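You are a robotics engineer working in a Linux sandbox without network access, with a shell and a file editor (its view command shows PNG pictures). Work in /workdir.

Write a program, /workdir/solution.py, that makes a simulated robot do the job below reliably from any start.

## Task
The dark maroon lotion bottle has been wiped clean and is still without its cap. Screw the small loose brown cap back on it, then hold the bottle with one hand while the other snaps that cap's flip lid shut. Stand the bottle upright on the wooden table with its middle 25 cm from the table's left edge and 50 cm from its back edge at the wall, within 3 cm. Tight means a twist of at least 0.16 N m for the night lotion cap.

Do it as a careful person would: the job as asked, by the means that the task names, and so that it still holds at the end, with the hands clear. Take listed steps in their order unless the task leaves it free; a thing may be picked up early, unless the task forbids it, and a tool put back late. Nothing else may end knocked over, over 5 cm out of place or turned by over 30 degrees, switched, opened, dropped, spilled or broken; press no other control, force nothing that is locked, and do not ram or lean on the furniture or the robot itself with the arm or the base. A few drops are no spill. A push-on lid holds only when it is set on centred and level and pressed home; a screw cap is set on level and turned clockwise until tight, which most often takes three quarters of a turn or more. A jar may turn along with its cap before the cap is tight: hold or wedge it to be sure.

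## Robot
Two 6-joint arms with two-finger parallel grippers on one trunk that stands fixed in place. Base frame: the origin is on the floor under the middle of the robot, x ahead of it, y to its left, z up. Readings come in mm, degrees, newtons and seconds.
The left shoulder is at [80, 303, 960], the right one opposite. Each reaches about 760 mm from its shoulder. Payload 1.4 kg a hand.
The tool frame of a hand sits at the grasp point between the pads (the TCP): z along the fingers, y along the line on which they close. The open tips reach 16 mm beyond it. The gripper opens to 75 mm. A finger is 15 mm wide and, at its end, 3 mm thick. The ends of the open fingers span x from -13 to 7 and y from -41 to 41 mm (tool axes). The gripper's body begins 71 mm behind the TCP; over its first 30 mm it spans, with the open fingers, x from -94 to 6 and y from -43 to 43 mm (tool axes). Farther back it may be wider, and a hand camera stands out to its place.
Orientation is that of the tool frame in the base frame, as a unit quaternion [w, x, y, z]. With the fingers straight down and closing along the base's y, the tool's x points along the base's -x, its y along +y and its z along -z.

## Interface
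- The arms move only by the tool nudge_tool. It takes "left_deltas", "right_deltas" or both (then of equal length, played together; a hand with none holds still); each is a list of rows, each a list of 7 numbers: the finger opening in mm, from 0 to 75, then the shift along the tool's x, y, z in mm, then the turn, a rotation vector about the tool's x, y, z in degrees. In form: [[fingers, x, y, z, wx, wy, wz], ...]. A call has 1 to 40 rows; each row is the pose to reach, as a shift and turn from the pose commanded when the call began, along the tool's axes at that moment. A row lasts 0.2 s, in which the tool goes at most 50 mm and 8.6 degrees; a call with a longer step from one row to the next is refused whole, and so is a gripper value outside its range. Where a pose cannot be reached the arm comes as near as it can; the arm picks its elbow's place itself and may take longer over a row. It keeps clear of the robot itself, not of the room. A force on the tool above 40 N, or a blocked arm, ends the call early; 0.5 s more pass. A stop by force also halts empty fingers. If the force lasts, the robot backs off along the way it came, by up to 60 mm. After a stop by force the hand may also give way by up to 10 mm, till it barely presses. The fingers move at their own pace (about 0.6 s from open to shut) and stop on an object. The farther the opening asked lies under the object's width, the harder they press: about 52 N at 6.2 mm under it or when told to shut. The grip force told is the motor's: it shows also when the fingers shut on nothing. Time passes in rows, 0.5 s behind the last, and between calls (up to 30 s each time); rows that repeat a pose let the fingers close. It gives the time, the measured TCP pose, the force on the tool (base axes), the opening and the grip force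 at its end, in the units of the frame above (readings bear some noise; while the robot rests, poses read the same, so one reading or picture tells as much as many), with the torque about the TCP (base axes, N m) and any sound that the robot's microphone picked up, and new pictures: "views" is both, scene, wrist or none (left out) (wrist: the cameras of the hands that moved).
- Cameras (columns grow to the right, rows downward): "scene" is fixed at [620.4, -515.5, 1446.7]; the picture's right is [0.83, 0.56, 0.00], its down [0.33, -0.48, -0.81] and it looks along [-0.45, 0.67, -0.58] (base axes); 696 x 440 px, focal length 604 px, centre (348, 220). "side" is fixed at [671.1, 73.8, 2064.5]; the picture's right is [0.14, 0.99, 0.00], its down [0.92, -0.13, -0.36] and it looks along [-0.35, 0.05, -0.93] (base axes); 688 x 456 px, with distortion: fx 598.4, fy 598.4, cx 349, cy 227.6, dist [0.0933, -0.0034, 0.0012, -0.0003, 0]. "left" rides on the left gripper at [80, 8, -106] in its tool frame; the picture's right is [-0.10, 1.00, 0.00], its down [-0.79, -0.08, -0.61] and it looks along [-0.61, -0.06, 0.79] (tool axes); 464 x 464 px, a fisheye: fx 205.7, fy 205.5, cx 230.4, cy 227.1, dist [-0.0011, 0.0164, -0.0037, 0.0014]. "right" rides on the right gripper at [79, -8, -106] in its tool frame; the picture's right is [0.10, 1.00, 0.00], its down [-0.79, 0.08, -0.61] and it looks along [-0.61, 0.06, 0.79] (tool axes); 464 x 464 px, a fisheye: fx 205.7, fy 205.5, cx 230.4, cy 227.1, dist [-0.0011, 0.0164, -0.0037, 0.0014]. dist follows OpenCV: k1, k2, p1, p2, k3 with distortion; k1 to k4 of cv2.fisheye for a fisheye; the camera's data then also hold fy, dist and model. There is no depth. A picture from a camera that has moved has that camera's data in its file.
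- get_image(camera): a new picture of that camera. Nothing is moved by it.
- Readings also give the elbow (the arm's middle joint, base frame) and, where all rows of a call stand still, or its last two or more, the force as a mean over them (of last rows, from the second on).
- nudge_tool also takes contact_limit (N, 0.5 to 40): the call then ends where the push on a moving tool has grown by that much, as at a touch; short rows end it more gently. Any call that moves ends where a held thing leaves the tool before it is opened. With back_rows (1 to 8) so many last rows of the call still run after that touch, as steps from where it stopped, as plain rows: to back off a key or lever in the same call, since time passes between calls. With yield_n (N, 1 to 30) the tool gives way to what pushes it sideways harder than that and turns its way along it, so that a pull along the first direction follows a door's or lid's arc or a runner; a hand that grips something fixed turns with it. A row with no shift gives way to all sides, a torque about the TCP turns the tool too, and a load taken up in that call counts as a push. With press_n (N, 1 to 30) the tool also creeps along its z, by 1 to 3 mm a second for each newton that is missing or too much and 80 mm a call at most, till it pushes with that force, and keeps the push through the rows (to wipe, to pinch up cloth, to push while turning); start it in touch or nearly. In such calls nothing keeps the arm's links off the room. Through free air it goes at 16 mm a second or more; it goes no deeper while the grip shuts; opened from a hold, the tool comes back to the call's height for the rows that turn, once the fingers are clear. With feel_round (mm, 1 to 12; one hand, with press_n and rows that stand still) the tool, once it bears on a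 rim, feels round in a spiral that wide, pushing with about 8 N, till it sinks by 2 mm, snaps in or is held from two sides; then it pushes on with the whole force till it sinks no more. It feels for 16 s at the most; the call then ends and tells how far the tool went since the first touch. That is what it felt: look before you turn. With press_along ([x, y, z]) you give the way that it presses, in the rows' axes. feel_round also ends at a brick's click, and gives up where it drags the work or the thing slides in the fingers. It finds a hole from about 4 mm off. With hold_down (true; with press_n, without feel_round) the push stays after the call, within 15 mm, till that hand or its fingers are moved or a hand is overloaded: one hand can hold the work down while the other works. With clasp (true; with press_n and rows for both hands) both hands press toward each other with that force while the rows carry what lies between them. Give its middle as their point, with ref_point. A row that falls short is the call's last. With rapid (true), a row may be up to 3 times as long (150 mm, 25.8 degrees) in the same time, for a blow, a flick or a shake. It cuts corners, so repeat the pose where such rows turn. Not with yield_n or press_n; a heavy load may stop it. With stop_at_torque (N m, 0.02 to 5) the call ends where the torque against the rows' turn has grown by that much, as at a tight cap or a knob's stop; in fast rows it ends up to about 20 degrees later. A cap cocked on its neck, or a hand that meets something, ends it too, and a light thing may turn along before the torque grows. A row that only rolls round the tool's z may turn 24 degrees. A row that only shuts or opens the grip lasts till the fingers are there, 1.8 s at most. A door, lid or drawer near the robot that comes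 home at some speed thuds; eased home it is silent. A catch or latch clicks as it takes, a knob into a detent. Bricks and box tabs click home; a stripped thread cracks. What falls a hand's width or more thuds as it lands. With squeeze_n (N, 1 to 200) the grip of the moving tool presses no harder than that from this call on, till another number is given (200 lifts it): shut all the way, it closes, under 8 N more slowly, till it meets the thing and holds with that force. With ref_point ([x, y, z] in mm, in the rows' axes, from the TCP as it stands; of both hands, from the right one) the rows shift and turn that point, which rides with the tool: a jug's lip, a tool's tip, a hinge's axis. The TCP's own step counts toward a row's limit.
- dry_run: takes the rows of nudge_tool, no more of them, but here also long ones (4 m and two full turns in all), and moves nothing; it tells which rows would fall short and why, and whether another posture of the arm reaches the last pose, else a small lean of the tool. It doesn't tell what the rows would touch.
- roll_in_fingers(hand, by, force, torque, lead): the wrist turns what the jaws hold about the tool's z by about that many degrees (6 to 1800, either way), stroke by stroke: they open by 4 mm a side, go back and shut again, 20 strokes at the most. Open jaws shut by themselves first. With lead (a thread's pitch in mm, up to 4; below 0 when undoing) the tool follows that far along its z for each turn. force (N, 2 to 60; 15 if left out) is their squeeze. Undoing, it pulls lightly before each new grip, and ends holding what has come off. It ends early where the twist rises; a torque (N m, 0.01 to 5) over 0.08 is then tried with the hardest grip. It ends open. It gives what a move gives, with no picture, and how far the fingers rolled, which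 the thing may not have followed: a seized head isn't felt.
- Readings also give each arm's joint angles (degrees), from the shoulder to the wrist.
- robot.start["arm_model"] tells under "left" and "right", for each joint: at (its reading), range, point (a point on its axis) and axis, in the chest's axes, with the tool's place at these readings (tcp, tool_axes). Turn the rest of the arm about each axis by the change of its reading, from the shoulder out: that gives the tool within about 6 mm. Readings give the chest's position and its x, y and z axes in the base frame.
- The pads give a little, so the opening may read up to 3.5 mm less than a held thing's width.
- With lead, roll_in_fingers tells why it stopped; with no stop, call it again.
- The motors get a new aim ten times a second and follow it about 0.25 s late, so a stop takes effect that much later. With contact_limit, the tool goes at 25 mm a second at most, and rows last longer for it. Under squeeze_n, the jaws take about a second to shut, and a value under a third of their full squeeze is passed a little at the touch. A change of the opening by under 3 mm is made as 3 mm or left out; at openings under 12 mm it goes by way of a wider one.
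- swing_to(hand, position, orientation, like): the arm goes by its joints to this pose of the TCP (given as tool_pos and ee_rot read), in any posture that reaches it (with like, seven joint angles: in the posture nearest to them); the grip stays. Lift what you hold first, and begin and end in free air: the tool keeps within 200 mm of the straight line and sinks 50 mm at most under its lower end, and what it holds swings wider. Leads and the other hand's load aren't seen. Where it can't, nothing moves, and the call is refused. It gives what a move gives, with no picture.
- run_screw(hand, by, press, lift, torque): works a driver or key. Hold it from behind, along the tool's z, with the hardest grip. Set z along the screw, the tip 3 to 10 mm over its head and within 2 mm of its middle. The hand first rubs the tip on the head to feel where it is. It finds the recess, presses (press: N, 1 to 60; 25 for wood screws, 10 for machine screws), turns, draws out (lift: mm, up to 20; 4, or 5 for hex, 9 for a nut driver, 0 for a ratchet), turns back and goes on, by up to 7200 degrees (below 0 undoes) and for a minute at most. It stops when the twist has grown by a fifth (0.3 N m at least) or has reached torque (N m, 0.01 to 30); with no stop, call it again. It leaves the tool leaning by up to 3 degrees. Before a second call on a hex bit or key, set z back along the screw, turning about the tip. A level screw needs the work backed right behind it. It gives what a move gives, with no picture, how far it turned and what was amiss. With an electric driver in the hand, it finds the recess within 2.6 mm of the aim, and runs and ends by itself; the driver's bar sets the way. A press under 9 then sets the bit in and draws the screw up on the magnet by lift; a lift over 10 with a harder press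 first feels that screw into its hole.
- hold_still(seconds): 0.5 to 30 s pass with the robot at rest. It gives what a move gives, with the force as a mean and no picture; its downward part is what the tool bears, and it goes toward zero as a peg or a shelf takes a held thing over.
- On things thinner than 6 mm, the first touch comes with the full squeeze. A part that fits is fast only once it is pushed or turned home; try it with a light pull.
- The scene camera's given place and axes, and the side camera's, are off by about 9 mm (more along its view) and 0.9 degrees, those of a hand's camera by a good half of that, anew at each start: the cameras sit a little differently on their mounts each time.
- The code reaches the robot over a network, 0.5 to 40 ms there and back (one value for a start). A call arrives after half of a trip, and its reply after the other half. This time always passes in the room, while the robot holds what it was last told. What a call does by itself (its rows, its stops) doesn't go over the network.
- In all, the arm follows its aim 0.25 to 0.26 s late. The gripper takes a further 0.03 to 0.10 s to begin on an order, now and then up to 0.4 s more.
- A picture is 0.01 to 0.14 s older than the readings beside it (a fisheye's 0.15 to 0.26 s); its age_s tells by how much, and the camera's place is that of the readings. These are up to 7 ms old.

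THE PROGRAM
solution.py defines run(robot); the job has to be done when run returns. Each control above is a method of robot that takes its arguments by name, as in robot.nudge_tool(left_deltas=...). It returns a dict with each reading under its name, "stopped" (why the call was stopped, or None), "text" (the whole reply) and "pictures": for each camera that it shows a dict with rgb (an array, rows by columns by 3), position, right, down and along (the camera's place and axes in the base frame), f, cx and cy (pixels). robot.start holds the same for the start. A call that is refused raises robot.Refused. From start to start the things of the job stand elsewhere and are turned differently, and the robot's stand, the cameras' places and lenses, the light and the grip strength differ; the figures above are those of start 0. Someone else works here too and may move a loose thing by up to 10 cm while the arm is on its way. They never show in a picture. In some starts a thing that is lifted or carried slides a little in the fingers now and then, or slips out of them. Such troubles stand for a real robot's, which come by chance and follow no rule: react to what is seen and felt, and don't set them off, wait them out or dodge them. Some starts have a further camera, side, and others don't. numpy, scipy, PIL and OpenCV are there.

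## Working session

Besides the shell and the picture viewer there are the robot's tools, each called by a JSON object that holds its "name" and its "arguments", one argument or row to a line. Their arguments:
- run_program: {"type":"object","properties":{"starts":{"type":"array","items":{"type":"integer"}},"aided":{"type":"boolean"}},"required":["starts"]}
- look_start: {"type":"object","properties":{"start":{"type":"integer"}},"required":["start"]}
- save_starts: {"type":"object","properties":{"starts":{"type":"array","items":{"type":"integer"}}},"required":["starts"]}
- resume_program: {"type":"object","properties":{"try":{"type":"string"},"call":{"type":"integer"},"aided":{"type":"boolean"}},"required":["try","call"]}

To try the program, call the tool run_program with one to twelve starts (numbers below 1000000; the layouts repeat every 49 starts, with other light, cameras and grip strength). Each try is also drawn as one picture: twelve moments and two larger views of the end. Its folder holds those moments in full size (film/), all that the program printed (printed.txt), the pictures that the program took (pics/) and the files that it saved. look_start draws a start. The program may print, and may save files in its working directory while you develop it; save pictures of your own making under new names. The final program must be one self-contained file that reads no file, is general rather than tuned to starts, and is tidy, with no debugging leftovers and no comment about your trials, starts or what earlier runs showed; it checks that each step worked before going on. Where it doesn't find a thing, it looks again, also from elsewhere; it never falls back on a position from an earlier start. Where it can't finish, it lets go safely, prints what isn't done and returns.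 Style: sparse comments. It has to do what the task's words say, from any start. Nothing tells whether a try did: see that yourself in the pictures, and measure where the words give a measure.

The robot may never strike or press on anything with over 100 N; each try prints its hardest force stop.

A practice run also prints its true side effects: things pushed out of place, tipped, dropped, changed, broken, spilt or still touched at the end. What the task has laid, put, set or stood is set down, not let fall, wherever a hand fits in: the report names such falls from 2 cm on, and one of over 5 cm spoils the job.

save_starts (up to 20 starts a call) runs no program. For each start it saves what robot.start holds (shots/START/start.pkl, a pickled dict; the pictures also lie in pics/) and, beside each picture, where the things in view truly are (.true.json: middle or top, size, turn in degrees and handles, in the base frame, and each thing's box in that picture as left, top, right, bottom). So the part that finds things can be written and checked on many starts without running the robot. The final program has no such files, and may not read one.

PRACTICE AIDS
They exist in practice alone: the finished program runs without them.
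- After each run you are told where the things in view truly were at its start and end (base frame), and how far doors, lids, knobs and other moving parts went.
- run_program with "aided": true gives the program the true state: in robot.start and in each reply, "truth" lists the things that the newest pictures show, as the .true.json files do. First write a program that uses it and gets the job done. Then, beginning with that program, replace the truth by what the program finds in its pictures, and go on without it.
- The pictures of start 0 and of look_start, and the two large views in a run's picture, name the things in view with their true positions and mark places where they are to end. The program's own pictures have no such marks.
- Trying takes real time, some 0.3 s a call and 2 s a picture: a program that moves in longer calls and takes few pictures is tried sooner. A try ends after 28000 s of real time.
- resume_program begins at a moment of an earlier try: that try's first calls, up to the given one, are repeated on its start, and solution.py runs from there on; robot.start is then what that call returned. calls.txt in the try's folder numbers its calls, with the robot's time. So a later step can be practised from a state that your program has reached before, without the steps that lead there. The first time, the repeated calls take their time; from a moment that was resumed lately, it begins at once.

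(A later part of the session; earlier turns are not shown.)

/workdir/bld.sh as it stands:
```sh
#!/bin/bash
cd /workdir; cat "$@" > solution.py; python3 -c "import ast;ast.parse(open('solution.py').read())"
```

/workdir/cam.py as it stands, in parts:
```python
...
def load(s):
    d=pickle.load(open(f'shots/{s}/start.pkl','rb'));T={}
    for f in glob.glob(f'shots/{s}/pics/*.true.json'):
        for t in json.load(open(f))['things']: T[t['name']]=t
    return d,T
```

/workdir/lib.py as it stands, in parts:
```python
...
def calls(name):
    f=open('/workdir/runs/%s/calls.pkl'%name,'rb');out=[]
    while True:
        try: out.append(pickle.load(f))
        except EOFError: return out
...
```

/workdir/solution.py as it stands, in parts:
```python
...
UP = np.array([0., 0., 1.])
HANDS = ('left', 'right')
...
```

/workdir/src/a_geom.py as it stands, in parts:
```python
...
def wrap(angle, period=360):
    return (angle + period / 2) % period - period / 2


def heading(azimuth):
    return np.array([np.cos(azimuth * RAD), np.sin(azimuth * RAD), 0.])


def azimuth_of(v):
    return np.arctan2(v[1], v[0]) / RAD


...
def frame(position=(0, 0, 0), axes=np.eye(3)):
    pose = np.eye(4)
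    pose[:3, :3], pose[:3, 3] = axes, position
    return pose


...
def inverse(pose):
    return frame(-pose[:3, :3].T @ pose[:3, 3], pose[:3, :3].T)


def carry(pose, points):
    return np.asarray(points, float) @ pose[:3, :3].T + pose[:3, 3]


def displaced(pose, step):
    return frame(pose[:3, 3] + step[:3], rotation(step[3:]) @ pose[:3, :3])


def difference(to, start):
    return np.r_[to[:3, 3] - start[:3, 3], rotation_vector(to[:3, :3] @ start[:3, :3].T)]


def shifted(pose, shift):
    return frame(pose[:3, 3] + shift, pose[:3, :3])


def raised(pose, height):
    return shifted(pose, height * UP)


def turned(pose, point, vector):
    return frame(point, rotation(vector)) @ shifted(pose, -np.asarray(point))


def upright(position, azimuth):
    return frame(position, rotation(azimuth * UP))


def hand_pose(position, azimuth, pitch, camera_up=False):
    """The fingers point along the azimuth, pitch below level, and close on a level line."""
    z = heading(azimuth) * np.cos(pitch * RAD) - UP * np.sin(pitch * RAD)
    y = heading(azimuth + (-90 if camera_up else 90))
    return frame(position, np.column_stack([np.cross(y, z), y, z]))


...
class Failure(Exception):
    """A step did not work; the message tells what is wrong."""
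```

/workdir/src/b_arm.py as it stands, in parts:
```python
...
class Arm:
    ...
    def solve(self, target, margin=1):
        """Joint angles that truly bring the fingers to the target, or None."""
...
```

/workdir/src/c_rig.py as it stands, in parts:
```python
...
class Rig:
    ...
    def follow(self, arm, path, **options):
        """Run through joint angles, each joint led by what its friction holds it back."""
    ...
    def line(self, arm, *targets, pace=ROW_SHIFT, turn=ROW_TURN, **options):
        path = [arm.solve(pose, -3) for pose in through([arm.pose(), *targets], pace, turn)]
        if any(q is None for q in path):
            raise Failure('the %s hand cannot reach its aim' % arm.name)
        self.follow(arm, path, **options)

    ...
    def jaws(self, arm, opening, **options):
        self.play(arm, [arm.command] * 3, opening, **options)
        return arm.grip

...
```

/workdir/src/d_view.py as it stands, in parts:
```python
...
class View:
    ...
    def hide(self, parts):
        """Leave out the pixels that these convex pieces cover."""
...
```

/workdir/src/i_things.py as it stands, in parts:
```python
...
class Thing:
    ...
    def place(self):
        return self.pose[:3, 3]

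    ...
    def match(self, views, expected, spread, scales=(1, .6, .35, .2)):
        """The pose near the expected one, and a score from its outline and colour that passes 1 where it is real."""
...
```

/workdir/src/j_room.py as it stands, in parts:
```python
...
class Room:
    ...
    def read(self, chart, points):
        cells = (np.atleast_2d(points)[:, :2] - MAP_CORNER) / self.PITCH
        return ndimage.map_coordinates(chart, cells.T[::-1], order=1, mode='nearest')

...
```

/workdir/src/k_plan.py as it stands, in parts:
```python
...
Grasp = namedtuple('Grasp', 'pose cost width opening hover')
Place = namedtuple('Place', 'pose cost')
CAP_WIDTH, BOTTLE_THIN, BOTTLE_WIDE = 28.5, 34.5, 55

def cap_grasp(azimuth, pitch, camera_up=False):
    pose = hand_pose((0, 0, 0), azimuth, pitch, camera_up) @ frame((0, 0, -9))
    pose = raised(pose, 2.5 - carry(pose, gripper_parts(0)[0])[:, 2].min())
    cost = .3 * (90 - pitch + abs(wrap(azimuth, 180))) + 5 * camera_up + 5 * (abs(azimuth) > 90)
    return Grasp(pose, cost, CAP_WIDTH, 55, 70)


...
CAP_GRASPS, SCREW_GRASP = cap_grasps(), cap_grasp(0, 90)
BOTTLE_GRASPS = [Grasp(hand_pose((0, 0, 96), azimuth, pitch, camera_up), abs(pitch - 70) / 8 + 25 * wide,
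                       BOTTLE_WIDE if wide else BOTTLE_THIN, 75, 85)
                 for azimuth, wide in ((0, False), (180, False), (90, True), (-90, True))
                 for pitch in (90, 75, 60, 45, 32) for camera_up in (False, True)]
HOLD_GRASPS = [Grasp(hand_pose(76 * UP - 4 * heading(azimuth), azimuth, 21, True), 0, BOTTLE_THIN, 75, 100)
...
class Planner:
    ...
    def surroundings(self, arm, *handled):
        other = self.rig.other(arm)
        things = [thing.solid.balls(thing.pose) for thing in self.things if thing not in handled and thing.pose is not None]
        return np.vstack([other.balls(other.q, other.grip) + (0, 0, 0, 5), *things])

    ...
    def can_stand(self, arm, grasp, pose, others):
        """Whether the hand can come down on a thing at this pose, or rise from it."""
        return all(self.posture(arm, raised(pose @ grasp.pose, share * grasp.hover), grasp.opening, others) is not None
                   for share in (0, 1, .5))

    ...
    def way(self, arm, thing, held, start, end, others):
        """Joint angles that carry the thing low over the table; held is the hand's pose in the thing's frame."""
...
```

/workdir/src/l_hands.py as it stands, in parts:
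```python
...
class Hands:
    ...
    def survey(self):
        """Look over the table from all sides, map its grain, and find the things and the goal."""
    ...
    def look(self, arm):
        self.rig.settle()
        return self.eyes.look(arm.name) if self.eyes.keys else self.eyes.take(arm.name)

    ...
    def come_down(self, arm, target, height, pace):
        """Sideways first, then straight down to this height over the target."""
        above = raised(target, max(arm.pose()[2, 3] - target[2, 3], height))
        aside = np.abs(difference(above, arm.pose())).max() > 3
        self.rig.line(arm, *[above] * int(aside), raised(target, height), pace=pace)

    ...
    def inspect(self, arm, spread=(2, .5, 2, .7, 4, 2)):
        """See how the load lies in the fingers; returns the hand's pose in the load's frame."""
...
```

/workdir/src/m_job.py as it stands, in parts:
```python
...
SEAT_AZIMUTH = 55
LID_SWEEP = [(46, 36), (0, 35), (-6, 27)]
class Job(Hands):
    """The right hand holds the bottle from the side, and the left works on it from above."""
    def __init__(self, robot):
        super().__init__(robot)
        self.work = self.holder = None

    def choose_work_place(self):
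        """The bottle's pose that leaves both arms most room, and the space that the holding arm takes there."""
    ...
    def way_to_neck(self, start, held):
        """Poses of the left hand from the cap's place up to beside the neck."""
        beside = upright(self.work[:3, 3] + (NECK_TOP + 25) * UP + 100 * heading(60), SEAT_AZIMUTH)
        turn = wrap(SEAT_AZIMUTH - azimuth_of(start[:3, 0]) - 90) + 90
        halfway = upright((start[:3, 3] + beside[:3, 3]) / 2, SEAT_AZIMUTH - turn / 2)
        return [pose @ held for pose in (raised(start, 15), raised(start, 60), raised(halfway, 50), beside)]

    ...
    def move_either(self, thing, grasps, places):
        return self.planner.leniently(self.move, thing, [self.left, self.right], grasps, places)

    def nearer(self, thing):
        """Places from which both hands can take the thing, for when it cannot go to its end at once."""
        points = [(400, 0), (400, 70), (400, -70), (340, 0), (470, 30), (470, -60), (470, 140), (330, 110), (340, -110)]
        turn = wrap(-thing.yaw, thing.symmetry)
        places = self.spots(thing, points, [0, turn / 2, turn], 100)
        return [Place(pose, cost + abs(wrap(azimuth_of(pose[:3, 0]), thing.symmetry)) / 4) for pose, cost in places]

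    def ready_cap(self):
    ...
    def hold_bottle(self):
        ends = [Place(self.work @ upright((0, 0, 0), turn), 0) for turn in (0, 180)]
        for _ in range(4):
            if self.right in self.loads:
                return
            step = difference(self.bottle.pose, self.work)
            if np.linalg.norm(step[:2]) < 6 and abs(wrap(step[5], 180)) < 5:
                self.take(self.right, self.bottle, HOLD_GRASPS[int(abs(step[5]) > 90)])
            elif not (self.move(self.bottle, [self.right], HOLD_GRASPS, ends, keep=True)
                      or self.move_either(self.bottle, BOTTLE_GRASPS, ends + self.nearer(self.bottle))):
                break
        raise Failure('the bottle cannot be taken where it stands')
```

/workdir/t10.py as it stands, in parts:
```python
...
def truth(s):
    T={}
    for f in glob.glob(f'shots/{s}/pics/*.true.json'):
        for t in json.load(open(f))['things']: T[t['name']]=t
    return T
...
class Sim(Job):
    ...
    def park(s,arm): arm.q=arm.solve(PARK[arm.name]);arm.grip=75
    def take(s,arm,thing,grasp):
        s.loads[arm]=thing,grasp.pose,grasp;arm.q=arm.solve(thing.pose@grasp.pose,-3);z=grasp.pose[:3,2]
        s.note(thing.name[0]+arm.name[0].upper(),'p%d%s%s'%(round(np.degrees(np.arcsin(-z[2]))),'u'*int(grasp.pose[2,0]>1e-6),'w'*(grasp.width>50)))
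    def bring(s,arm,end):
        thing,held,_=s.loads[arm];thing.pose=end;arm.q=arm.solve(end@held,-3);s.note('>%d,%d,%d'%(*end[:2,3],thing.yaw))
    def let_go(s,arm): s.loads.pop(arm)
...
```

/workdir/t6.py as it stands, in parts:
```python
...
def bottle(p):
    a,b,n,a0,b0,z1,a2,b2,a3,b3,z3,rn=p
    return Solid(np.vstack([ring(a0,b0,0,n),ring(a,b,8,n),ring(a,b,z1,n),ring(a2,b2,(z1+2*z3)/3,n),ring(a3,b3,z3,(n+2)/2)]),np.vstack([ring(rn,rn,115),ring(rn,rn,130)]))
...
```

```bash
cd /workdir && python3 - <<'E'
s=open('src/k_plan.py').read()
s=s.replace("for pitch in (90, 75, 60, 45, 32) for camera_up in (False, True)]","""for pitch in (90, 75, 60, 45, 32, 20) for camera_up in (False, True)[:1 + (pitch > 30)]]
NECK_GRASPS = [Grasp(hand_pose((0, 0, 132), azimuth, pitch) @ frame((0, 0, -7)), 45, NECK_WIDTH, 60, 50)
               for azimuth in range(0, 360, 20) for pitch in (45, 12)]""").replace("CAP_WIDTH, BOTTLE_THIN, BOTTLE_WIDE = 28.5, 34.5, 55","CAP_WIDTH, NECK_WIDTH, BOTTLE_THIN, BOTTLE_WIDE = 28.5, 20, 34.5, 55")
open('src/k_plan.py','w').write(s)
s=open('src/m_job.py').read()
s=s.replace("self.move_either(self.bottle, BOTTLE_GRASPS, ends","self.move_either(self.bottle, BOTTLE_GRASPS + NECK_GRASPS, ends")
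s=s.replace("self.work = self.holder = None","self.work = self.holder = None\n        self.threaded = False")
s+='''
    def cap_pose(self):
        return self.left.pose() @ inverse(self.loads[self.left][1])

    def over_neck(self, height, azimuth=SEAT_AZIMUTH):
        """The left hand's pose that has the cap level, with its foot this far above the neck's rim."""
        return upright(self.bottle.place + (NECK_TOP + height) * UP, azimuth) @ self.loads[self.left][1]

    def cap_height(self):
        return self.cap_pose()[2, 3] - self.bottle.place[2] - NECK_TOP

    def sight_neck(self):
        """Find the bottle as the left hand sees it past the cap."""
        view = self.look(self.left)
        view.hide(CAP.at(self.cap_pose()))
        pose, score = self.bottle.match([view], self.bottle.pose, [3, 3, .3, .2, .2, 1.5])
        if score < .8:
            raise Failure('the neck of the bottle is not in sight')
        self.bottle.pose = upright(carry(pose, NECK_TOP * UP) - NECK_TOP * UP, azimuth_of(pose[:3, 0]))

    def seat_cap(self):
        left = self.left
        self.take(left, self.cap, SCREW_GRASP)
        self.rig.line(left, *self.way_to_neck(self.cap.pose, self.loads[left][1]), pace=20)
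        self.look(left)
        self.inspect(left)
        self.rig.line(left, self.over_neck(24), pace=20)
        self.sight_neck()
        aim = self.over_neck(4)
        for _ in range(4):
            self.rig.line(left, aim, pace=6)
            self.sight_neck()
            miss = difference(self.over_neck(4), left.pose())
            if np.linalg.norm(miss[:2]) < .8:
                break
            aim = displaced(aim, miss)
            self.rig.line(left, raised(aim, 12), pace=12)
        self.rig.line(left, raised(aim, -16), pace=3)

    def twist(self):
        return abs(self.left.torque[2])

    def stroke(self, press):
        """Half a turn clockwise, in steps that shorten as the cap tightens; tells whether it is tight."""
        azimuth = azimuth_of(self.cap_pose()[:3, 0])
        end, depth = azimuth - 180, self.cap_height()
        while azimuth > end:
            azimuth -= 3 if self.twist() > .3 else min(10, azimuth - end)
            depth = min(depth, self.cap_height())
            self.rig.follow(self.left, [self.left.solve(self.over_neck(depth - press, azimuth), -3)])
            if self.twist() > .68:
                return True
        return False

    def release_cap(self, rise):
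        left = self.left
        self.rig.line(left, left.pose())
        self.cap.pose = upright([*self.bottle.place[:2], self.cap_pose()[2, 3]], azimuth_of(self.cap_pose()[:3, 0]))
        del self.loads[left]
        self.rig.jaws(left, 60)
        self.rig.line(left, raised(left.pose(), rise), pace=12)

    def sight_cap(self):
        view = self.look(self.left)
        pose, score = self.cap.match([view], self.cap.pose, [2, 2, .5, 0, 0, 5])
        if score > .8:
            self.cap.pose = pose
        return score > .8

    def regrip(self):
        left = self.left
        self.release_cap(38)
        start, axis = left.pose(), self.cap.place
        self.rig.line(left, *[turned(start, axis, angle * UP) for angle in range(6, 181, 6)])
        self.sight_cap()
        grasp = cap_grasp(180 * (abs(wrap(self.cap.yaw - SEAT_AZIMUTH)) > 90), 90)
        self.come_down(left, self.cap.pose @ grasp.pose, 0, 8)
        self.sight_cap()
        if abs(self.rig.jaws(left, 0) - CAP_WIDTH) > 4.5:
            raise Failure('the fingers did not close well on the cap')
        self.loads[left] = self.cap, grasp.pose, grasp
        self.bottle.pose = upright([*self.cap.place[:2], self.bottle.place[2]], self.bottle.yaw)

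    def screw_cap(self):
        self.ready_cap()
        self.hold_bottle()
        self.seat_cap()
        for press in (12, 4, 4, 4):
            if self.stroke(press):
                self.release_cap(32)
                return
            self.regrip()
        raise Failure('the cap does not come tight')

    def shut_lid(self):
        left = self.left
        self.sight_cap()
        hinge = self.cap.pose[:3, 0]
        toward = left.pose()[:3, 0] @ hinge < 0

        def tip(radius, height):
            return hand_pose(self.cap.place + (radius + 1.5 * (1 if toward else -1)) * hinge + (height + 16) * UP,
                             self.cap.yaw + (0 if toward else 180), 90)

        self.rig.line(left, tip(*LID_SWEEP[0]), pace=10)
        self.rig.jaws(left, 0)
        clicks = self.rig.clicks
        self.rig.line(left, *[tip(*point) for point in LID_SWEEP], pace=5)
        for height in range(15, -12, -5):
            if self.rig.clicks > clicks:
                break
            self.rig.line(left, tip(LID_SWEEP[-1][0], height), pace=5)
        self.rig.line(left, tip(LID_SWEEP[-1][0], 45), pace=10)
        self.rig.line(left, shifted(raised(left.pose(), 5), 110 * heading(80)), pace=25)
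        if self.rig.clicks == clicks:
            raise Failure('the lid did not snap shut')
        self.things.remove(self.cap)
        self.bottle.solid = CAPPED_BOTTLE
        self.park(left)

    def carry_to_goal(self):
        for _ in range(4):
            ends = [Place(upright(self.goal, self.bottle.yaw + turn), abs(turn) / 5)
                    for turn in sorted(range(-120, 121, 15), key=abs)]
            if self.right in self.loads:
                _, held, grasp = self.loads[self.right]
                others = self.planner.surroundings(self.right, self.bottle)
                for end, _ in ends:
                    if (self.planner.can_stand(self.right, grasp, end, others)
                            and self.planner.way(self.right, self.bottle, held, self.bottle.pose, end, others)):
                        self.bring(self.right, end)
                        break
                self.let_go(self.right)
                self.park(self.right)
            elif not self.move_either(self.bottle, BOTTLE_GRASPS, ends + self.nearer(self.bottle)):
                break
            if np.linalg.norm(self.bottle.place - self.goal) < 10:
                return
        raise Failure('the bottle cannot be brought to its place')
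'''
open('src/m_job.py','w').write(s)
E
cat > src/dev.py <<'E'


import pickle, sys, time as _time, traceback
np.set_printoptions(precision=1, suppress=True, linewidth=200)


class Spy:
    def __init__(s, robot, loud=False):
        s.r = robot; s.start = dict(robot.start); s.Refused = robot.Refused
        s.past = []
        if 'arm_model' not in robot.start or robot.start['t'] > 0:
            name, n = open('/workdir/replay.txt').read().split(); f = open('/workdir/runs/%s/calls.pkl' % name, 'rb')
            s.start = pickle.load(f)[2]; s.past = [pickle.load(f) for _ in range(int(n))]
        s.f = open('calls.pkl', 'wb'); pickle.dump(('start', {}, s.start), s.f); s.n = 0; s.loud = loud; s.t = 0
        s.truth = {}; s.keep(s.start); s.txt = open('log.txt', 'w')
    def keep(s, r):
        s.t = r.get('t', s.t)
        for t in r.get('truth') or []: s.truth[t['name']] = t
    def say(s, *a):
        print('[%d %.0f]' % (s.n, s.t), *['%.2f' % x if isinstance(x, (float, np.floating)) else x for x in a], file=s.txt, flush=True)
    def __getattr__(s, name):
        def call(**k):
            if s.n < len(s.past):
                assert s.past[s.n][0] == name, (s.n, name)
                r = s.past[s.n][2]
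            else: r = getattr(s.r, name)(**k)
            s.n += 1; s.keep(r)
            pickle.dump((name, k, dict(r)), s.f); s.f.flush()
            for l in r['text'].split('\n'):
                if l.strip() and not l.startswith(('left_', 'right_', 'chest', 't:')) and 'allow a turn' not in l and l != 'taken': s.say('   |', l[:300])
            return r
        return call


def instrument(spy):
    say = spy.say
    def yp(P): return 'none' if P is None else '(%.1f %.1f %.1f y%.0f t%.1f)' % (*P[:3, 3], azimuth_of(P[:3, 0]), np.degrees(np.arccos(min(P[2, 2], 1))))
    def tr(name):
        t = spy.truth.get('night lotion ' + name)
        return 'T-' if not t else 'T(%.0f %.0f %.0f y%.0f t%.0f)' % (*t['centre'][:2], t['foot_top_z'][0], wrap(t['yaw'] + 90 * (name == 'cap')), t['tilt'])
    def hook(cls, name, after=None, before=None):
        if not hasattr(cls, name): return
        f = getattr(cls, name)
        def g(self, *a, **k):
            if before: before(self, *a)
            try: r = f(self, *a, **k)
            except Failure as e:
                if not getattr(e, 'told', 0): say('FAILURE in', name, ':', e); e.told = 1
                raise
            if after: after(self, r, *a)
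            return r
        setattr(cls, name, g)
    def gname(g):
        z = g.pose[:3, 2]; up = g.pose[2, 0] > 1e-6
        return 'az%d p%d%s w%d' % (wrap(azimuth_of(g.pose[:3, 1]) + (90 if up else -90)), round(np.degrees(np.arcsin(-z[2]))), 'u' * int(up), g.width)
    hook(Eyes, 'make_map', lambda s, r, v: say('map', ' '.join('%s %.2f' % (x.name[:2], x.match) for x in v), [len(m) for m in s.mounts.values()]))
    def looked(s, v, name):
        if name in HANDS and (v.match < .45 or v.odd > 30): say('   look', name, v.match, 'odd', v.odd)
    hook(Eyes, 'look', looked)
    last = {}
    hook(Thing, 'match', lambda s, r, *a: last.update(score=r[1]))
    hook(Thing, 'search', lambda s, r, *a: (last.update(score=r[1]), say('   search', s.name, r[1])))
    hook(Hands, 'spot', lambda s, r, th, v: say('   spot', th.name, last.get('score'), yp(th.pose), tr(th.name)))
    def surveyed(s, r):
        tb = spy.truth.get('wooden table')
        say('goal', s.goal, tb and np.array(tb['top']) - 380 * heading(tb['yaw']) + 3 * heading(tb['yaw'] + 90))
    hook(Hands, 'survey', surveyed)
    hook(Hands, 'take', before=lambda s, a, th, g: say('take', a.name, th.name, gname(g)))
    hook(Hands, 'close_in', lambda s, r, a, th, g: say('   grip', a.grip, 'vs plan', difference(s.loads[a][1], g.pose)))
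    hook(Hands, 'inspect', lambda s, r, a, *x: say('   inspect', difference(r, last['held']), 'g', a.grip, yp(s.loads[a][0].pose), tr(s.loads[a][0].name)), lambda s, a, *x: last.update(held=s.loads[a][1]))
    hook(Hands, 'bring', before=lambda s, a, e: say('bring', a.name, yp(e)))
    for n in 'let_go find recover ready_cap hold_bottle screw_cap shut_lid carry_to_goal regrip move_bottle_off go'.split():
        hook(Job, n, before=(lambda s, *a, n=n: say(n)) if n != 'go' else None)
    hook(Job, 'choose_work_place', lambda s, r: say('work', yp(s.work)))
    hook(Job, 'sight_neck', lambda s, r: say('   neck', last['score'], yp(s.bottle.pose), tr('bottle'), 'cap', yp(s.cap_pose()), tr('cap')))
    hook(Job, 'sight_cap', lambda s, r: say('   sight cap', last['score'], yp(s.cap.pose), tr('cap')))
    hook(Job, 'seat_cap', lambda s, r: say('seated', s.cap_height(), 'F', s.left.force, yp(s.cap_pose())))
    tw = []
    hook(Job, 'twist', lambda s, r: tw.append('%.0f:%.2f/%.1f' % (azimuth_of(s.cap_pose()[:3, 0]), r, s.cap_height())))
    hook(Job, 'stroke', lambda s, r, *a: (say('stroke', r, *dict.fromkeys(tw)), tw.clear()))
    return yp, tr
E
cat > p4.py <<'E'


def run(robot):
    spy = Spy(robot); instrument(spy); job = Job(spy)
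    try:
        job.survey(); job.choose_work_place(); job.screw_cap(); job.shut_lid(); job.carry_to_goal()
        spy.say('DONE')
    except Exception:
        spy.say(traceback.format_exc()[-700:])
E
cat > dv.sh <<'E'
#!/bin/bash
cd /workdir; ./bld.sh src/[a-y]_*.py src/dev.py $1
E
chmod +x dv.sh; ./dv.sh p4.py; export OMP_NUM_THREADS=1; timeout 550 python3 t10.py 0 0 3 13 27 34 40 44 21 30
```

```text
0 2s C214,143,45 B422,16,22 W [395. 100.] -20 cL p62u >370,260,0 bL p75 >395,100,-20 bR p21u bL p75 >318,388,-20
3 1s C370,125,-45 B434,-64,-174 cL p90 >490,170,-59 bL p60 >395,100,160 bR p21u bL p20 >671,-35,160
13 1s C550,-153,90 B632,13,140 cR p70 >400,0,0 cL p90 >430,220,-29 bL p32 >395,100,160 bR p21u bL p75 >450,201,160
27 1s C420,-75,45 B633,-138,-24 cL p52 >430,220,-29 bR p45 >395,100,-20 bR p21u bL p60 >601,247,-20
34 1s C209,209,45 B401,84,-150 cL p75u >430,220,-29 bL p75 >395,100,160 bR p21u bL p75 >318,459,160
40 1s C295,0,0 B435,-134,-59 cL p90 >430,220,-29 bR p60u >395,100,-20 bR p21u bL p45 >650,100,-20
44 1s C532,50,0 B740,-110,79 cL p70 >430,220,-29 bR p20w >395,100,160 bR p21u bL p60 >550,150,160
21 2s C550,-124,90 B637,-143,-57 cR p70 >400,0,0 cL p90 >430,220,-29 bR p45w >395,100,-20 bR p21u bL p75 >450,201,-20
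30 1s C530,50,0 B591,-74,137 cL p70 >430,220,-29 bR p21u >395,100,160 bL p60 >601,150,160
```

{"name": "run_program", "arguments": {
  "starts": [6,7],
  "aided": true
}}

```text
start 6: the program ran to its end; ended at 276 s after 210 calls; force stops 0; side effects: none; picture: runs/019_start6/film.png
truly, at the start (base frame, mm): night lotion bottle middle [401.0, -21.0, 815.0], turned 141.0 degrees; night lotion flip lid middle [371.0, 94.0, 783.0], turned to 100.0 degrees (shut 0.0, open 150.0); wooden table top [548.0, -330.0, 750.0], turned -90.0 degrees; night lotion cap middle [350.0, 94.0, 759.0], turned -90.0 degrees
truly, at the end (base frame, mm): night lotion bottle middle [537.0, 54.0, 815.0], turned 159.0 degrees; night lotion flip lid middle [537.0, 54.0, 893.0], turned to -0.0 degrees (shut 0.0, open 150.0); wooden table top [548.0, -330.0, 750.0], turned -90.0 degrees; crumpled wet wipe middle [594.0, -376.0, 762.0], its own corners [[528.0, -337.0, 778.0], [560.0, -413.0, 753.0], [630.0, -430.0, 770.0], [619.0, -333.0, 753.0]], 54% lying open; fresh wet wipe middle [640.0, -491.0, 760.0], its own corners [[564.0, -472.0, 760.0], [565.0, -510.0, 760.0], [715.0, -510.0, 760.0], [714.0, -472.0, 760.0]], 65% lying open; pack of wet wipes middle [640.0, -492.0, 759.0]; night lotion cap middle [537.0, 54.0, 880.0], turned -33.0 degrees; plastic basket middle [673.0, -443.0, 788.0], turned -90.0 degrees
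truly, parts that move: night lotion flip lid turns from 0 (shut) to 150 (open) degrees: 100 at the start, -0 to 100.3 on the way, -0 at the end; elbow rub flip lid turns from 0 (shut) to 150 (open) degrees: -0 at the start, -0 to -0 on the way, -0 at the end; hand lotion flip lid turns from 0 (shut) to 150 (open) degrees: -0 at the start, -0 to -0 on the way, -0 at the end; foot talc flip lid turns from 0 (shut) to 150 (open) degrees: -0 at the start, -0 to -0 on the way, -0 at the end

start 7: the program ran to its end; ended at 145 s after 105 calls; force stops 0; side effects: lotion labelled is still touched; picture: runs/019_start7/film.png
truly, at the start (base frame, mm): night lotion bottle middle [670.0, -96.0, 815.0], turned 73.0 degrees; night lotion flip lid middle [489.0, 0.0, 783.0], turned to 100.0 degrees (shut 0.0, open 150.0); wooden table top [547.0, -280.0, 750.0], turned -90.0 degrees; night lotion cap middle [468.0, 0.0, 759.0], turned -90.0 degrees; crumpled wet wipe middle [594.0, -326.0, 762.0], its own corners [[528.0, -287.0, 778.0], [560.0, -363.0, 753.0], [630.0, -380.0, 770.0], [619.0, -283.0, 753.0]], 54% lying open
truly, at the end (base frame, mm): night lotion bottle middle [410.0, 86.0, 815.0], turned 158.0 degrees; night lotion flip lid middle [426.0, 238.0, 783.0], turned to 100.0 degrees (shut 0.0, open 150.0); wooden table top [547.0, -280.0, 750.0], turned -90.0 degrees; night lotion cap middle [405.0, 238.0, 759.0], turned -90.0 degrees
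truly, parts that move: night lotion flip lid turns from 0 (shut) to 150 (open) degrees: 100 at the start, 100 to 100 on the way, 100 at the end; elbow rub flip lid turns from 0 (shut) to 150 (open) degrees: -0 at the start, -0 to -0 on the way, -0 at the end; hand lotion flip lid turns from 0 (shut) to 150 (open) degrees: -0 at the start, -0 to -0 on the way, -0 at the end; foot talc flip lid turns from 0 (shut) to 150 (open) degrees: -0 at the start, -0 to -0 on the way, -0 at the end
```

```bash
cd /workdir && cat runs/019_start6/log.txt; echo; tail -n +4 runs/019_start7/log.txt
```

```text
[30 41] map le 0.81 ri 0.86 sc 0.96 si 1.00 le 0.81 le 0.74 le 0.87 ri 0.78 ri 0.79 ri 0.92 [4, 4]
[30 41]    search bottle 1.52
[30 41]    spot bottle 1.52 (393.6 -17.2 750.0 y-38 t0.0) T(401 -21 750 y141 t0)
[30 41]    search cap 1.43
[30 41]    spot cap 1.43 (342.5 97.5 750.0 y1 t0.0) T(350 94 750 y0 t0)
[30 41] goal [534.4  54.3 750. ] [551.  50. 750.]
[30 41] work (405.0 100.0 750.0 y-20 t0.0)
[30 41] screw_cap
[30 41] ready_cap
[30 41] take left cap az0 p90 w28
[33 56]    spot cap 1.67 (342.1 97.6 750.0 y0 t0.0) T(350 94 750 y0 t0)
[36 58]    spot cap 1.24 (342.0 96.6 750.0 y3 t0.0) T(350 94 750 y0 t0)
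[39 61]    spot cap 1.34 (342.0 98.0 750.0 y-0 t0.0) T(350 94 750 y0 t0)
[42 64]    spot cap 1.22 (342.1 97.8 750.0 y-0 t0.0) T(350 94 750 y0 t0)
[45 67]    spot cap 1.28 (342.1 98.2 750.0 y-0 t0.0) T(350 94 750 y0 t0)
[48 69]    inspect [-0.5 -0.  -1.9 -0.  -0.1 -0.8] g 29.40 (342.6 99.9 751.8 y1 t0.1) T(350 96 751 y0 t1)
[48 69]    grip 29.40 vs plan [-0.4 -0.  -1.8  0.3 -0.1 -0.4]
[48 69] bring left (460.0 240.0 750.0 y0 t0.0)
[54 76]    inspect [ 0.3 -0.1 -0.3 -0.3 -1.   0. ] g 29.40 (459.9 242.3 765.4 y0 t1.0) T(469 237 764 y0 t1)
[55 78] let_go
[60 83]    spot cap 1.62 (459.3 240.9 750.0 y-0 t0.0) T(467 237 750 y0 t0)
[61 86] hold_bottle
[61 86] take right bottle az0 p21u w34
[64 93]    spot bottle 1.54 (393.1 -17.8 750.0 y-38 t0.0) T(401 -21 750 y141 t0)
[67 96]    spot bottle 1.35 (392.5 -17.3 750.0 y-38 t0.0) T(401 -21 750 y141 t0)
[70 99]    spot bottle 1.41 (392.4 -17.1 750.0 y-38 t0.0) T(401 -21 750 y141 t0)
[73 102]    inspect [ 1.8  0.2 -0.6 -0.2  0.7  0.3] g 34.80 (392.5 -15.6 750.6 y-38 t0.8) T(401 -20 750 y141 t0)
[73 102]    grip 34.80 vs plan [ 1.1  0.2 -2.1  0.1  0.8  0.2]
[73 102] bring right (405.0 100.0 750.0 y-20 t0.0)
[79 107]    inspect [ 0.4 -0.4  8.3  0.6  2.1  0.7] g 35.00 (406.7 96.4 752.7 y-21 t2.4) T(414 93 750 y158 t2)
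[80 109] take left cap az0 p90 w28
[83 112]    spot cap 1.68 (459.3 240.5 750.0 y-0 t0.0) T(467 237 750 y0 t0)
[86 115]    spot cap 1.36 (459.2 241.4 750.0 y-0 t0.0) T(467 237 750 y0 t0)
[89 118]    spot cap 1.28 (459.3 241.2 750.0 y-1 t0.0) T(467 237 750 y0 t0)
[92 121]    spot cap 1.23 (459.0 241.6 750.0 y0 t0.0) T(467 237 750 y0 t0)
[95 124]    spot cap 1.18 (459.2 240.8 750.0 y0 t0.0) T(467 237 750 y0 t0)
[98 126]    inspect [ 0.3 -0.2 -0.5 -0.  -0.   0.5] g 29.50 (458.8 240.4 750.5 y-0 t0.0) T(467 237 750 y0 t0)
[98 126]    grip 29.50 vs plan [ 0.3 -0.2 -0.7  0.5  0.   0.4]
[103 132]    inspect [-0.   0.   0.2 -0.1  0.   1.1] g 29.50 (454.8 187.1 903.7 y54 t0.5) T(463 184 903 y55 t1)
[106 135]    neck 1.33 (406.4 98.3 749.9 y-20 t0.0) T(415 95 750 y159 t0) cap (408.0 97.8 902.1 y55 t0.5) T(416 94 901 y56 t1)
[109 138]    neck 1.27 (406.2 98.0 749.8 y-20 t0.0) T(415 95 750 y159 t0) cap (406.5 98.1 883.7 y55 t0.1) T(415 95 883 y56 t0)
[110 140] seated -6.03 F [ 4.1 -1.7  7.2] (406.7 98.6 873.8 y55 t0.2)
[128 160] stroke False 55:0.04/-6.0 46:0.08/-6.5 35:0.06/-6.6 25:0.09/-6.8 16:0.06/-6.6 5:0.06/-6.5 -5:0.09/-6.3 -15:0.08/-6.8 -24:0.08/-6.6 -35:0.09/-6.6 -45:0.07/-6.5 -55:0.04/-6.4 -65:0.08/-6.5 -75:0.07/-6.5 -85:0.04/-5.8 -95:0.04/-6.2 -105:0.04/-5.6 -115:0.07/-5.6 -125:0.07/-6.7
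[128 160] regrip
[134 172]    sight cap 1.08 (405.2 98.0 874.5 y-113 t0.0) T(413 95 873 y-123 t1)
[137 175]    sight cap 1.18 (404.7 97.3 874.6 y-115 t0.0) T(413 95 873 y-123 t1)
[156 197] stroke False -113:0.04/-7.3 -123:0.11/-7.8 -133:0.06/-7.9 -142:0.05/-8.0 -152:0.07/-8.2 -163:0.04/-8.1 -173:0.05/-8.1 177:0.11/-8.3 168:0.05/-8.3 157:0.06/-8.1 147:0.06/-8.1 137:0.07/-8.1 127:0.07/-7.3 117:0.06/-7.4 107:0.05/-7.4 97:0.07/-7.5 88:0.15/-7.5 78:0.25/-7.5 69:0.35/-7.6
[156 197] regrip
[162 209]    sight cap 1.45 (406.5 98.8 872.2 y60 t0.0) T(414 95 871 y59 t0)
[165 212]    sight cap 1.56 (406.1 98.8 872.2 y59 t0.0) T(414 95 871 y59 t0)
[167 215] stroke True 60:0.00/-9.1 54:0.71/-9.0
[170 219] shut_lid
[172 220]    sight cap 1.47 (406.8 98.3 871.4 y55 t0.0) T(415 94 871 y56 t1)
[176 228]    | heard: click
[179 234] carry_to_goal
[179 234] let_go
[184 240]    spot bottle 1.03 (407.6 98.7 749.8 y-22 t0.0) T(415 95 750 y159 t0)
[185 247] take left bottle az0 p60 w34
[188 251]    spot bottle 1.46 (408.2 98.7 749.8 y-23 t0.0) T(415 95 750 y159 t0)
[191 254]    spot bottle 1.46 (408.2 99.4 749.8 y-21 t0.0) T(415 95 750 y159 t0)
[194 256]    spot bottle 1.53 (407.0 98.9 749.8 y-22 t0.0) T(415 95 750 y159 t0)
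[197 259]    inspect [-0.   0.2  0.7  0.1  0.   0.2] g 34.60 (407.1 98.9 749.1 y-22 t0.1) T(416 96 750 y159 t1)
[197 259]    grip 34.60 vs plan [-0.8  0.2 -1.6  0.3  0.2  1.2]
[197 259] bring left (534.4 54.3 750.0 y-22 t0.0)
[203 266]    inspect [ 1.2  0.   2.4 -0.1  0.2  0.6] g 34.50 (527.9 59.3 755.4 y-22 t1.3) T(536 55 755 y159 t0)
[204 267] let_go
[209 272]    spot bottle 1.33 (530.1 57.9 750.0 y-22 t0.0) T(537 54 750 y159 t0)
[210 276] DONE

[30 42]    search cap 1.54
[30 42]    spot cap 1.54 (465.3 3.1 750.0 y1 t0.0) T(468 0 750 y0 t0)
[30 42] goal [544.4 104.9 750. ] [550. 100. 750.]
[30 42] work (405.0 90.0 750.0 y-20 t0.0)
[30 42] screw_cap
[30 42] ready_cap
[30 42] take left cap az0 p80 w28
[33 57]    spot cap 1.79 (465.0 2.9 750.0 y1 t0.0) T(468 0 750 y0 t0)
[36 60]    spot cap 1.80 (465.1 2.7 750.0 y1 t0.0) T(468 0 750 y0 t0)
[39 63]    spot cap 1.70 (465.2 3.0 750.0 y1 t0.0) T(468 0 750 y0 t0)
[42 66]    inspect [ 0.4  0.  -1.  -0.3 -0.1  1. ] g 29.60 (464.8 4.6 751.0 y-0 t0.3) T(469 2 750 y0 t1)
[42 66]    grip 29.60 vs plan [ 1.3  0.  -0.8 -0.2 -0.2  0.7]
[42 66] bring left (400.0 240.0 750.0 y0 t0.0)
[48 73]    inspect [ 0.5 -0.1 -0.6 -0.3 -1.  -0.3] g 29.60 (399.9 240.2 765.2 y-0 t1.1) T(407 238 764 y0 t1)
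[49 75] let_go
[54 80]    spot cap 2.02 (399.7 240.1 750.0 y1 t0.0) T(405 238 750 y0 t0)
[55 83] hold_bottle
[55 83] take right bottle az-90 p20 w55
[58 88]    spot bottle 1.63 (667.8 -89.9 750.0 y76 t0.0) T(670 -96 750 y73 t0)
[61 91]    spot bottle 1.70 (667.1 -89.9 750.0 y75 t0.0) T(670 -96 750 y73 t0)
[64 94]    spot bottle 1.74 (666.8 -88.9 750.0 y75 t0.0) T(670 -96 750 y73 t0)
[67 96]    inspect [ 0.5  0.5 -0.9 -0.1  0.3 -0. ] g 54.70 (666.8 -89.8 750.9 y75 t0.3) T(670 -98 750 y73 t0)
[67 96]    grip 54.70 vs plan [ 0.5  0.2 -0.5 -0.3  0.4 -0.1]
[67 96] bring right (405.0 90.0 750.0 y160 t0.0)
[73 104]    inspect [-0.1 -2.7  1.8  3.1  0.  -0.1] g 54.70 (399.3 83.5 749.1 y160 t1.1) T(404 79 750 y158 t1)
[74 105] let_go
[79 111]    spot bottle 1.59 (405.3 87.5 750.0 y158 t0.0) T(409 85 750 y158 t0)
[80 115] take right bottle az-180 p21u w34
[83 122]    spot bottle 1.70 (405.3 87.7 750.0 y158 t0.0) T(409 85 750 y158 t0)
[86 125]    spot bottle 1.52 (405.0 88.0 750.0 y158 t0.0) T(409 85 750 y158 t0)
[89 128]    spot bottle 1.40 (405.1 87.5 750.0 y158 t0.0) T(409 85 750 y158 t0)
[92 131]    spot bottle 1.43 (405.0 87.7 750.0 y158 t0.0) T(409 85 750 y158 t0)
[95 135]    spot bottle 1.43 (404.9 88.0 750.0 y158 t0.0) T(409 85 750 y158 t0)
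[98 137]    inspect [-0.7  0.1 -0.3 -1.  -1.1 -0.3] g 34.70 (405.6 87.6 750.4 y159 t1.5) T(410 86 750 y158 t1)
[98 137]    grip 34.70 vs plan [-0.1  0.1  1.5 -0.3 -0.9 -0. ]
[98 137] take left cap az0 p90 w28
[101 141]    spot cap 1.86 (399.6 239.8 750.0 y1 t0.0) T(405 238 750 y0 t0)
[104 144]    spot cap 1.53 (399.6 239.4 750.0 y1 t0.0) T(405 238 750 y0 t0)
[105 145]    | left hand out of reach, approached as far as the arm can: row 2 (row 2: the arm would meet the other arm; short by 9.0 mm and 0.0 degrees)
[105 145] FAILURE in close_in : the left arm was stopped: out of reach
[105 145] ^^^^^^^^^^^^^^^^^^^^^^^^^^^^^^^^^^^^^
  File "solution.py", line 1277, in come_down
    self.rig.line(arm, *[above] * int(aside), raised(target, height), pace=pace)
    ~~~~~~~~~~~~~^^^^^^^^^^^^^^^^^^^^^^^^^^^^^^^^^^^^^^^^^^^^^^^^^^^^^^^^^^^^^^^
  File "solution.py", line 374, in line
    self.follow(arm, path, **options)
    ~~~~~~~~~~~^^^^^^^^^^^^^^^^^^^^^^
  File "solution.py", line 368, in follow
    self.play(arm, poses + poses[-1:], **options)
    ~~~~~~~~~^^^^^^^^^^^^^^^^^^^^^^^^^^^^^^^^^^^^
  File "solution.py", line 352, in play
    raise Failure('the %s arm was stopped: %s' % (arm.name, reply['stopped'] or 'out of reach'))
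<run_path>.Failure: the left arm was stopped: out of reach
```

View /workdir/runs/019_start6/film.png

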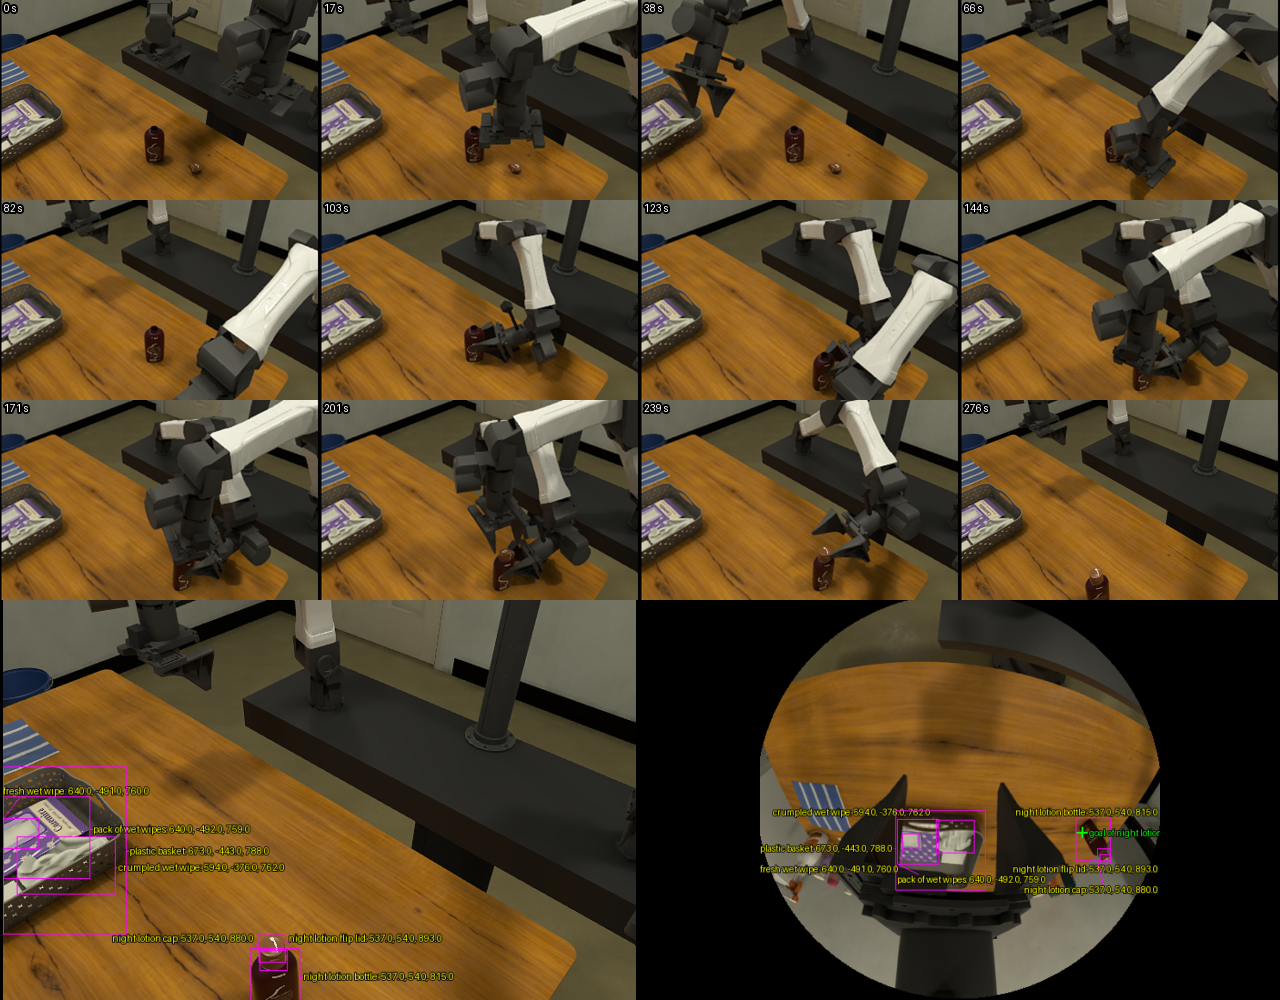

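```bash
cd /workdir; ls; ls src; wc -l src/*; cat bld.sh dv.sh p4.py
```

```text
__pycache__
an2.pkl
an2.py
an3.py
base0.py
bld.sh
cam.py
dv.sh
e1.py
e2.py
e3.py
herr.py
kin.py
lib.py
map.npz
mk.sh
mkmap.py
mont.py
p1.py
p1a.py
p1b.py
p1c.py
p2.py
p3.py
p4.py
ph.py
pics
reg.py
replay.txt
runs
shots
solution.py
src
start0
summ.py
t1.py
t10.py
t2.py
t3.py
t4.py
t5.py
t6.py
t7.py
t8.py
t9.py
t_arm.py
tips.py
v
a_geom.py
b_arm.py
c_rig.py
d_view.py
dev.py
e_map.py
g_fit.py
h_eyes.py
i_things.py
j_room.py
k_plan.py
l_hands.py
m_job.py
  106 src/a_geom.py
  191 src/b_arm.py
   98 src/c_rig.py
   90 src/d_view.py
   81 src/dev.py
  125 src/e_map.py
  118 src/g_fit.py
  116 src/h_eyes.py
  100 src/i_things.py
   95 src/j_room.py
  130 src/k_plan.py
  181 src/l_hands.py
  238 src/m_job.py
 1669 total
#!/bin/bash
cd /workdir; cat "$@" > solution.py; python3 -c "import ast;ast.parse(open('solution.py').read())"
#!/bin/bash
cd /workdir; ./bld.sh src/[a-y]_*.py src/dev.py $1


def run(robot):
    spy = Spy(robot); instrument(spy); job = Job(spy)
    try:
        job.survey(); job.choose_work_place(); job.screw_cap(); job.shut_lid(); job.carry_to_goal()
        spy.say('DONE')
    except Exception:
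        spy.say(traceback.format_exc()[-700:])
```

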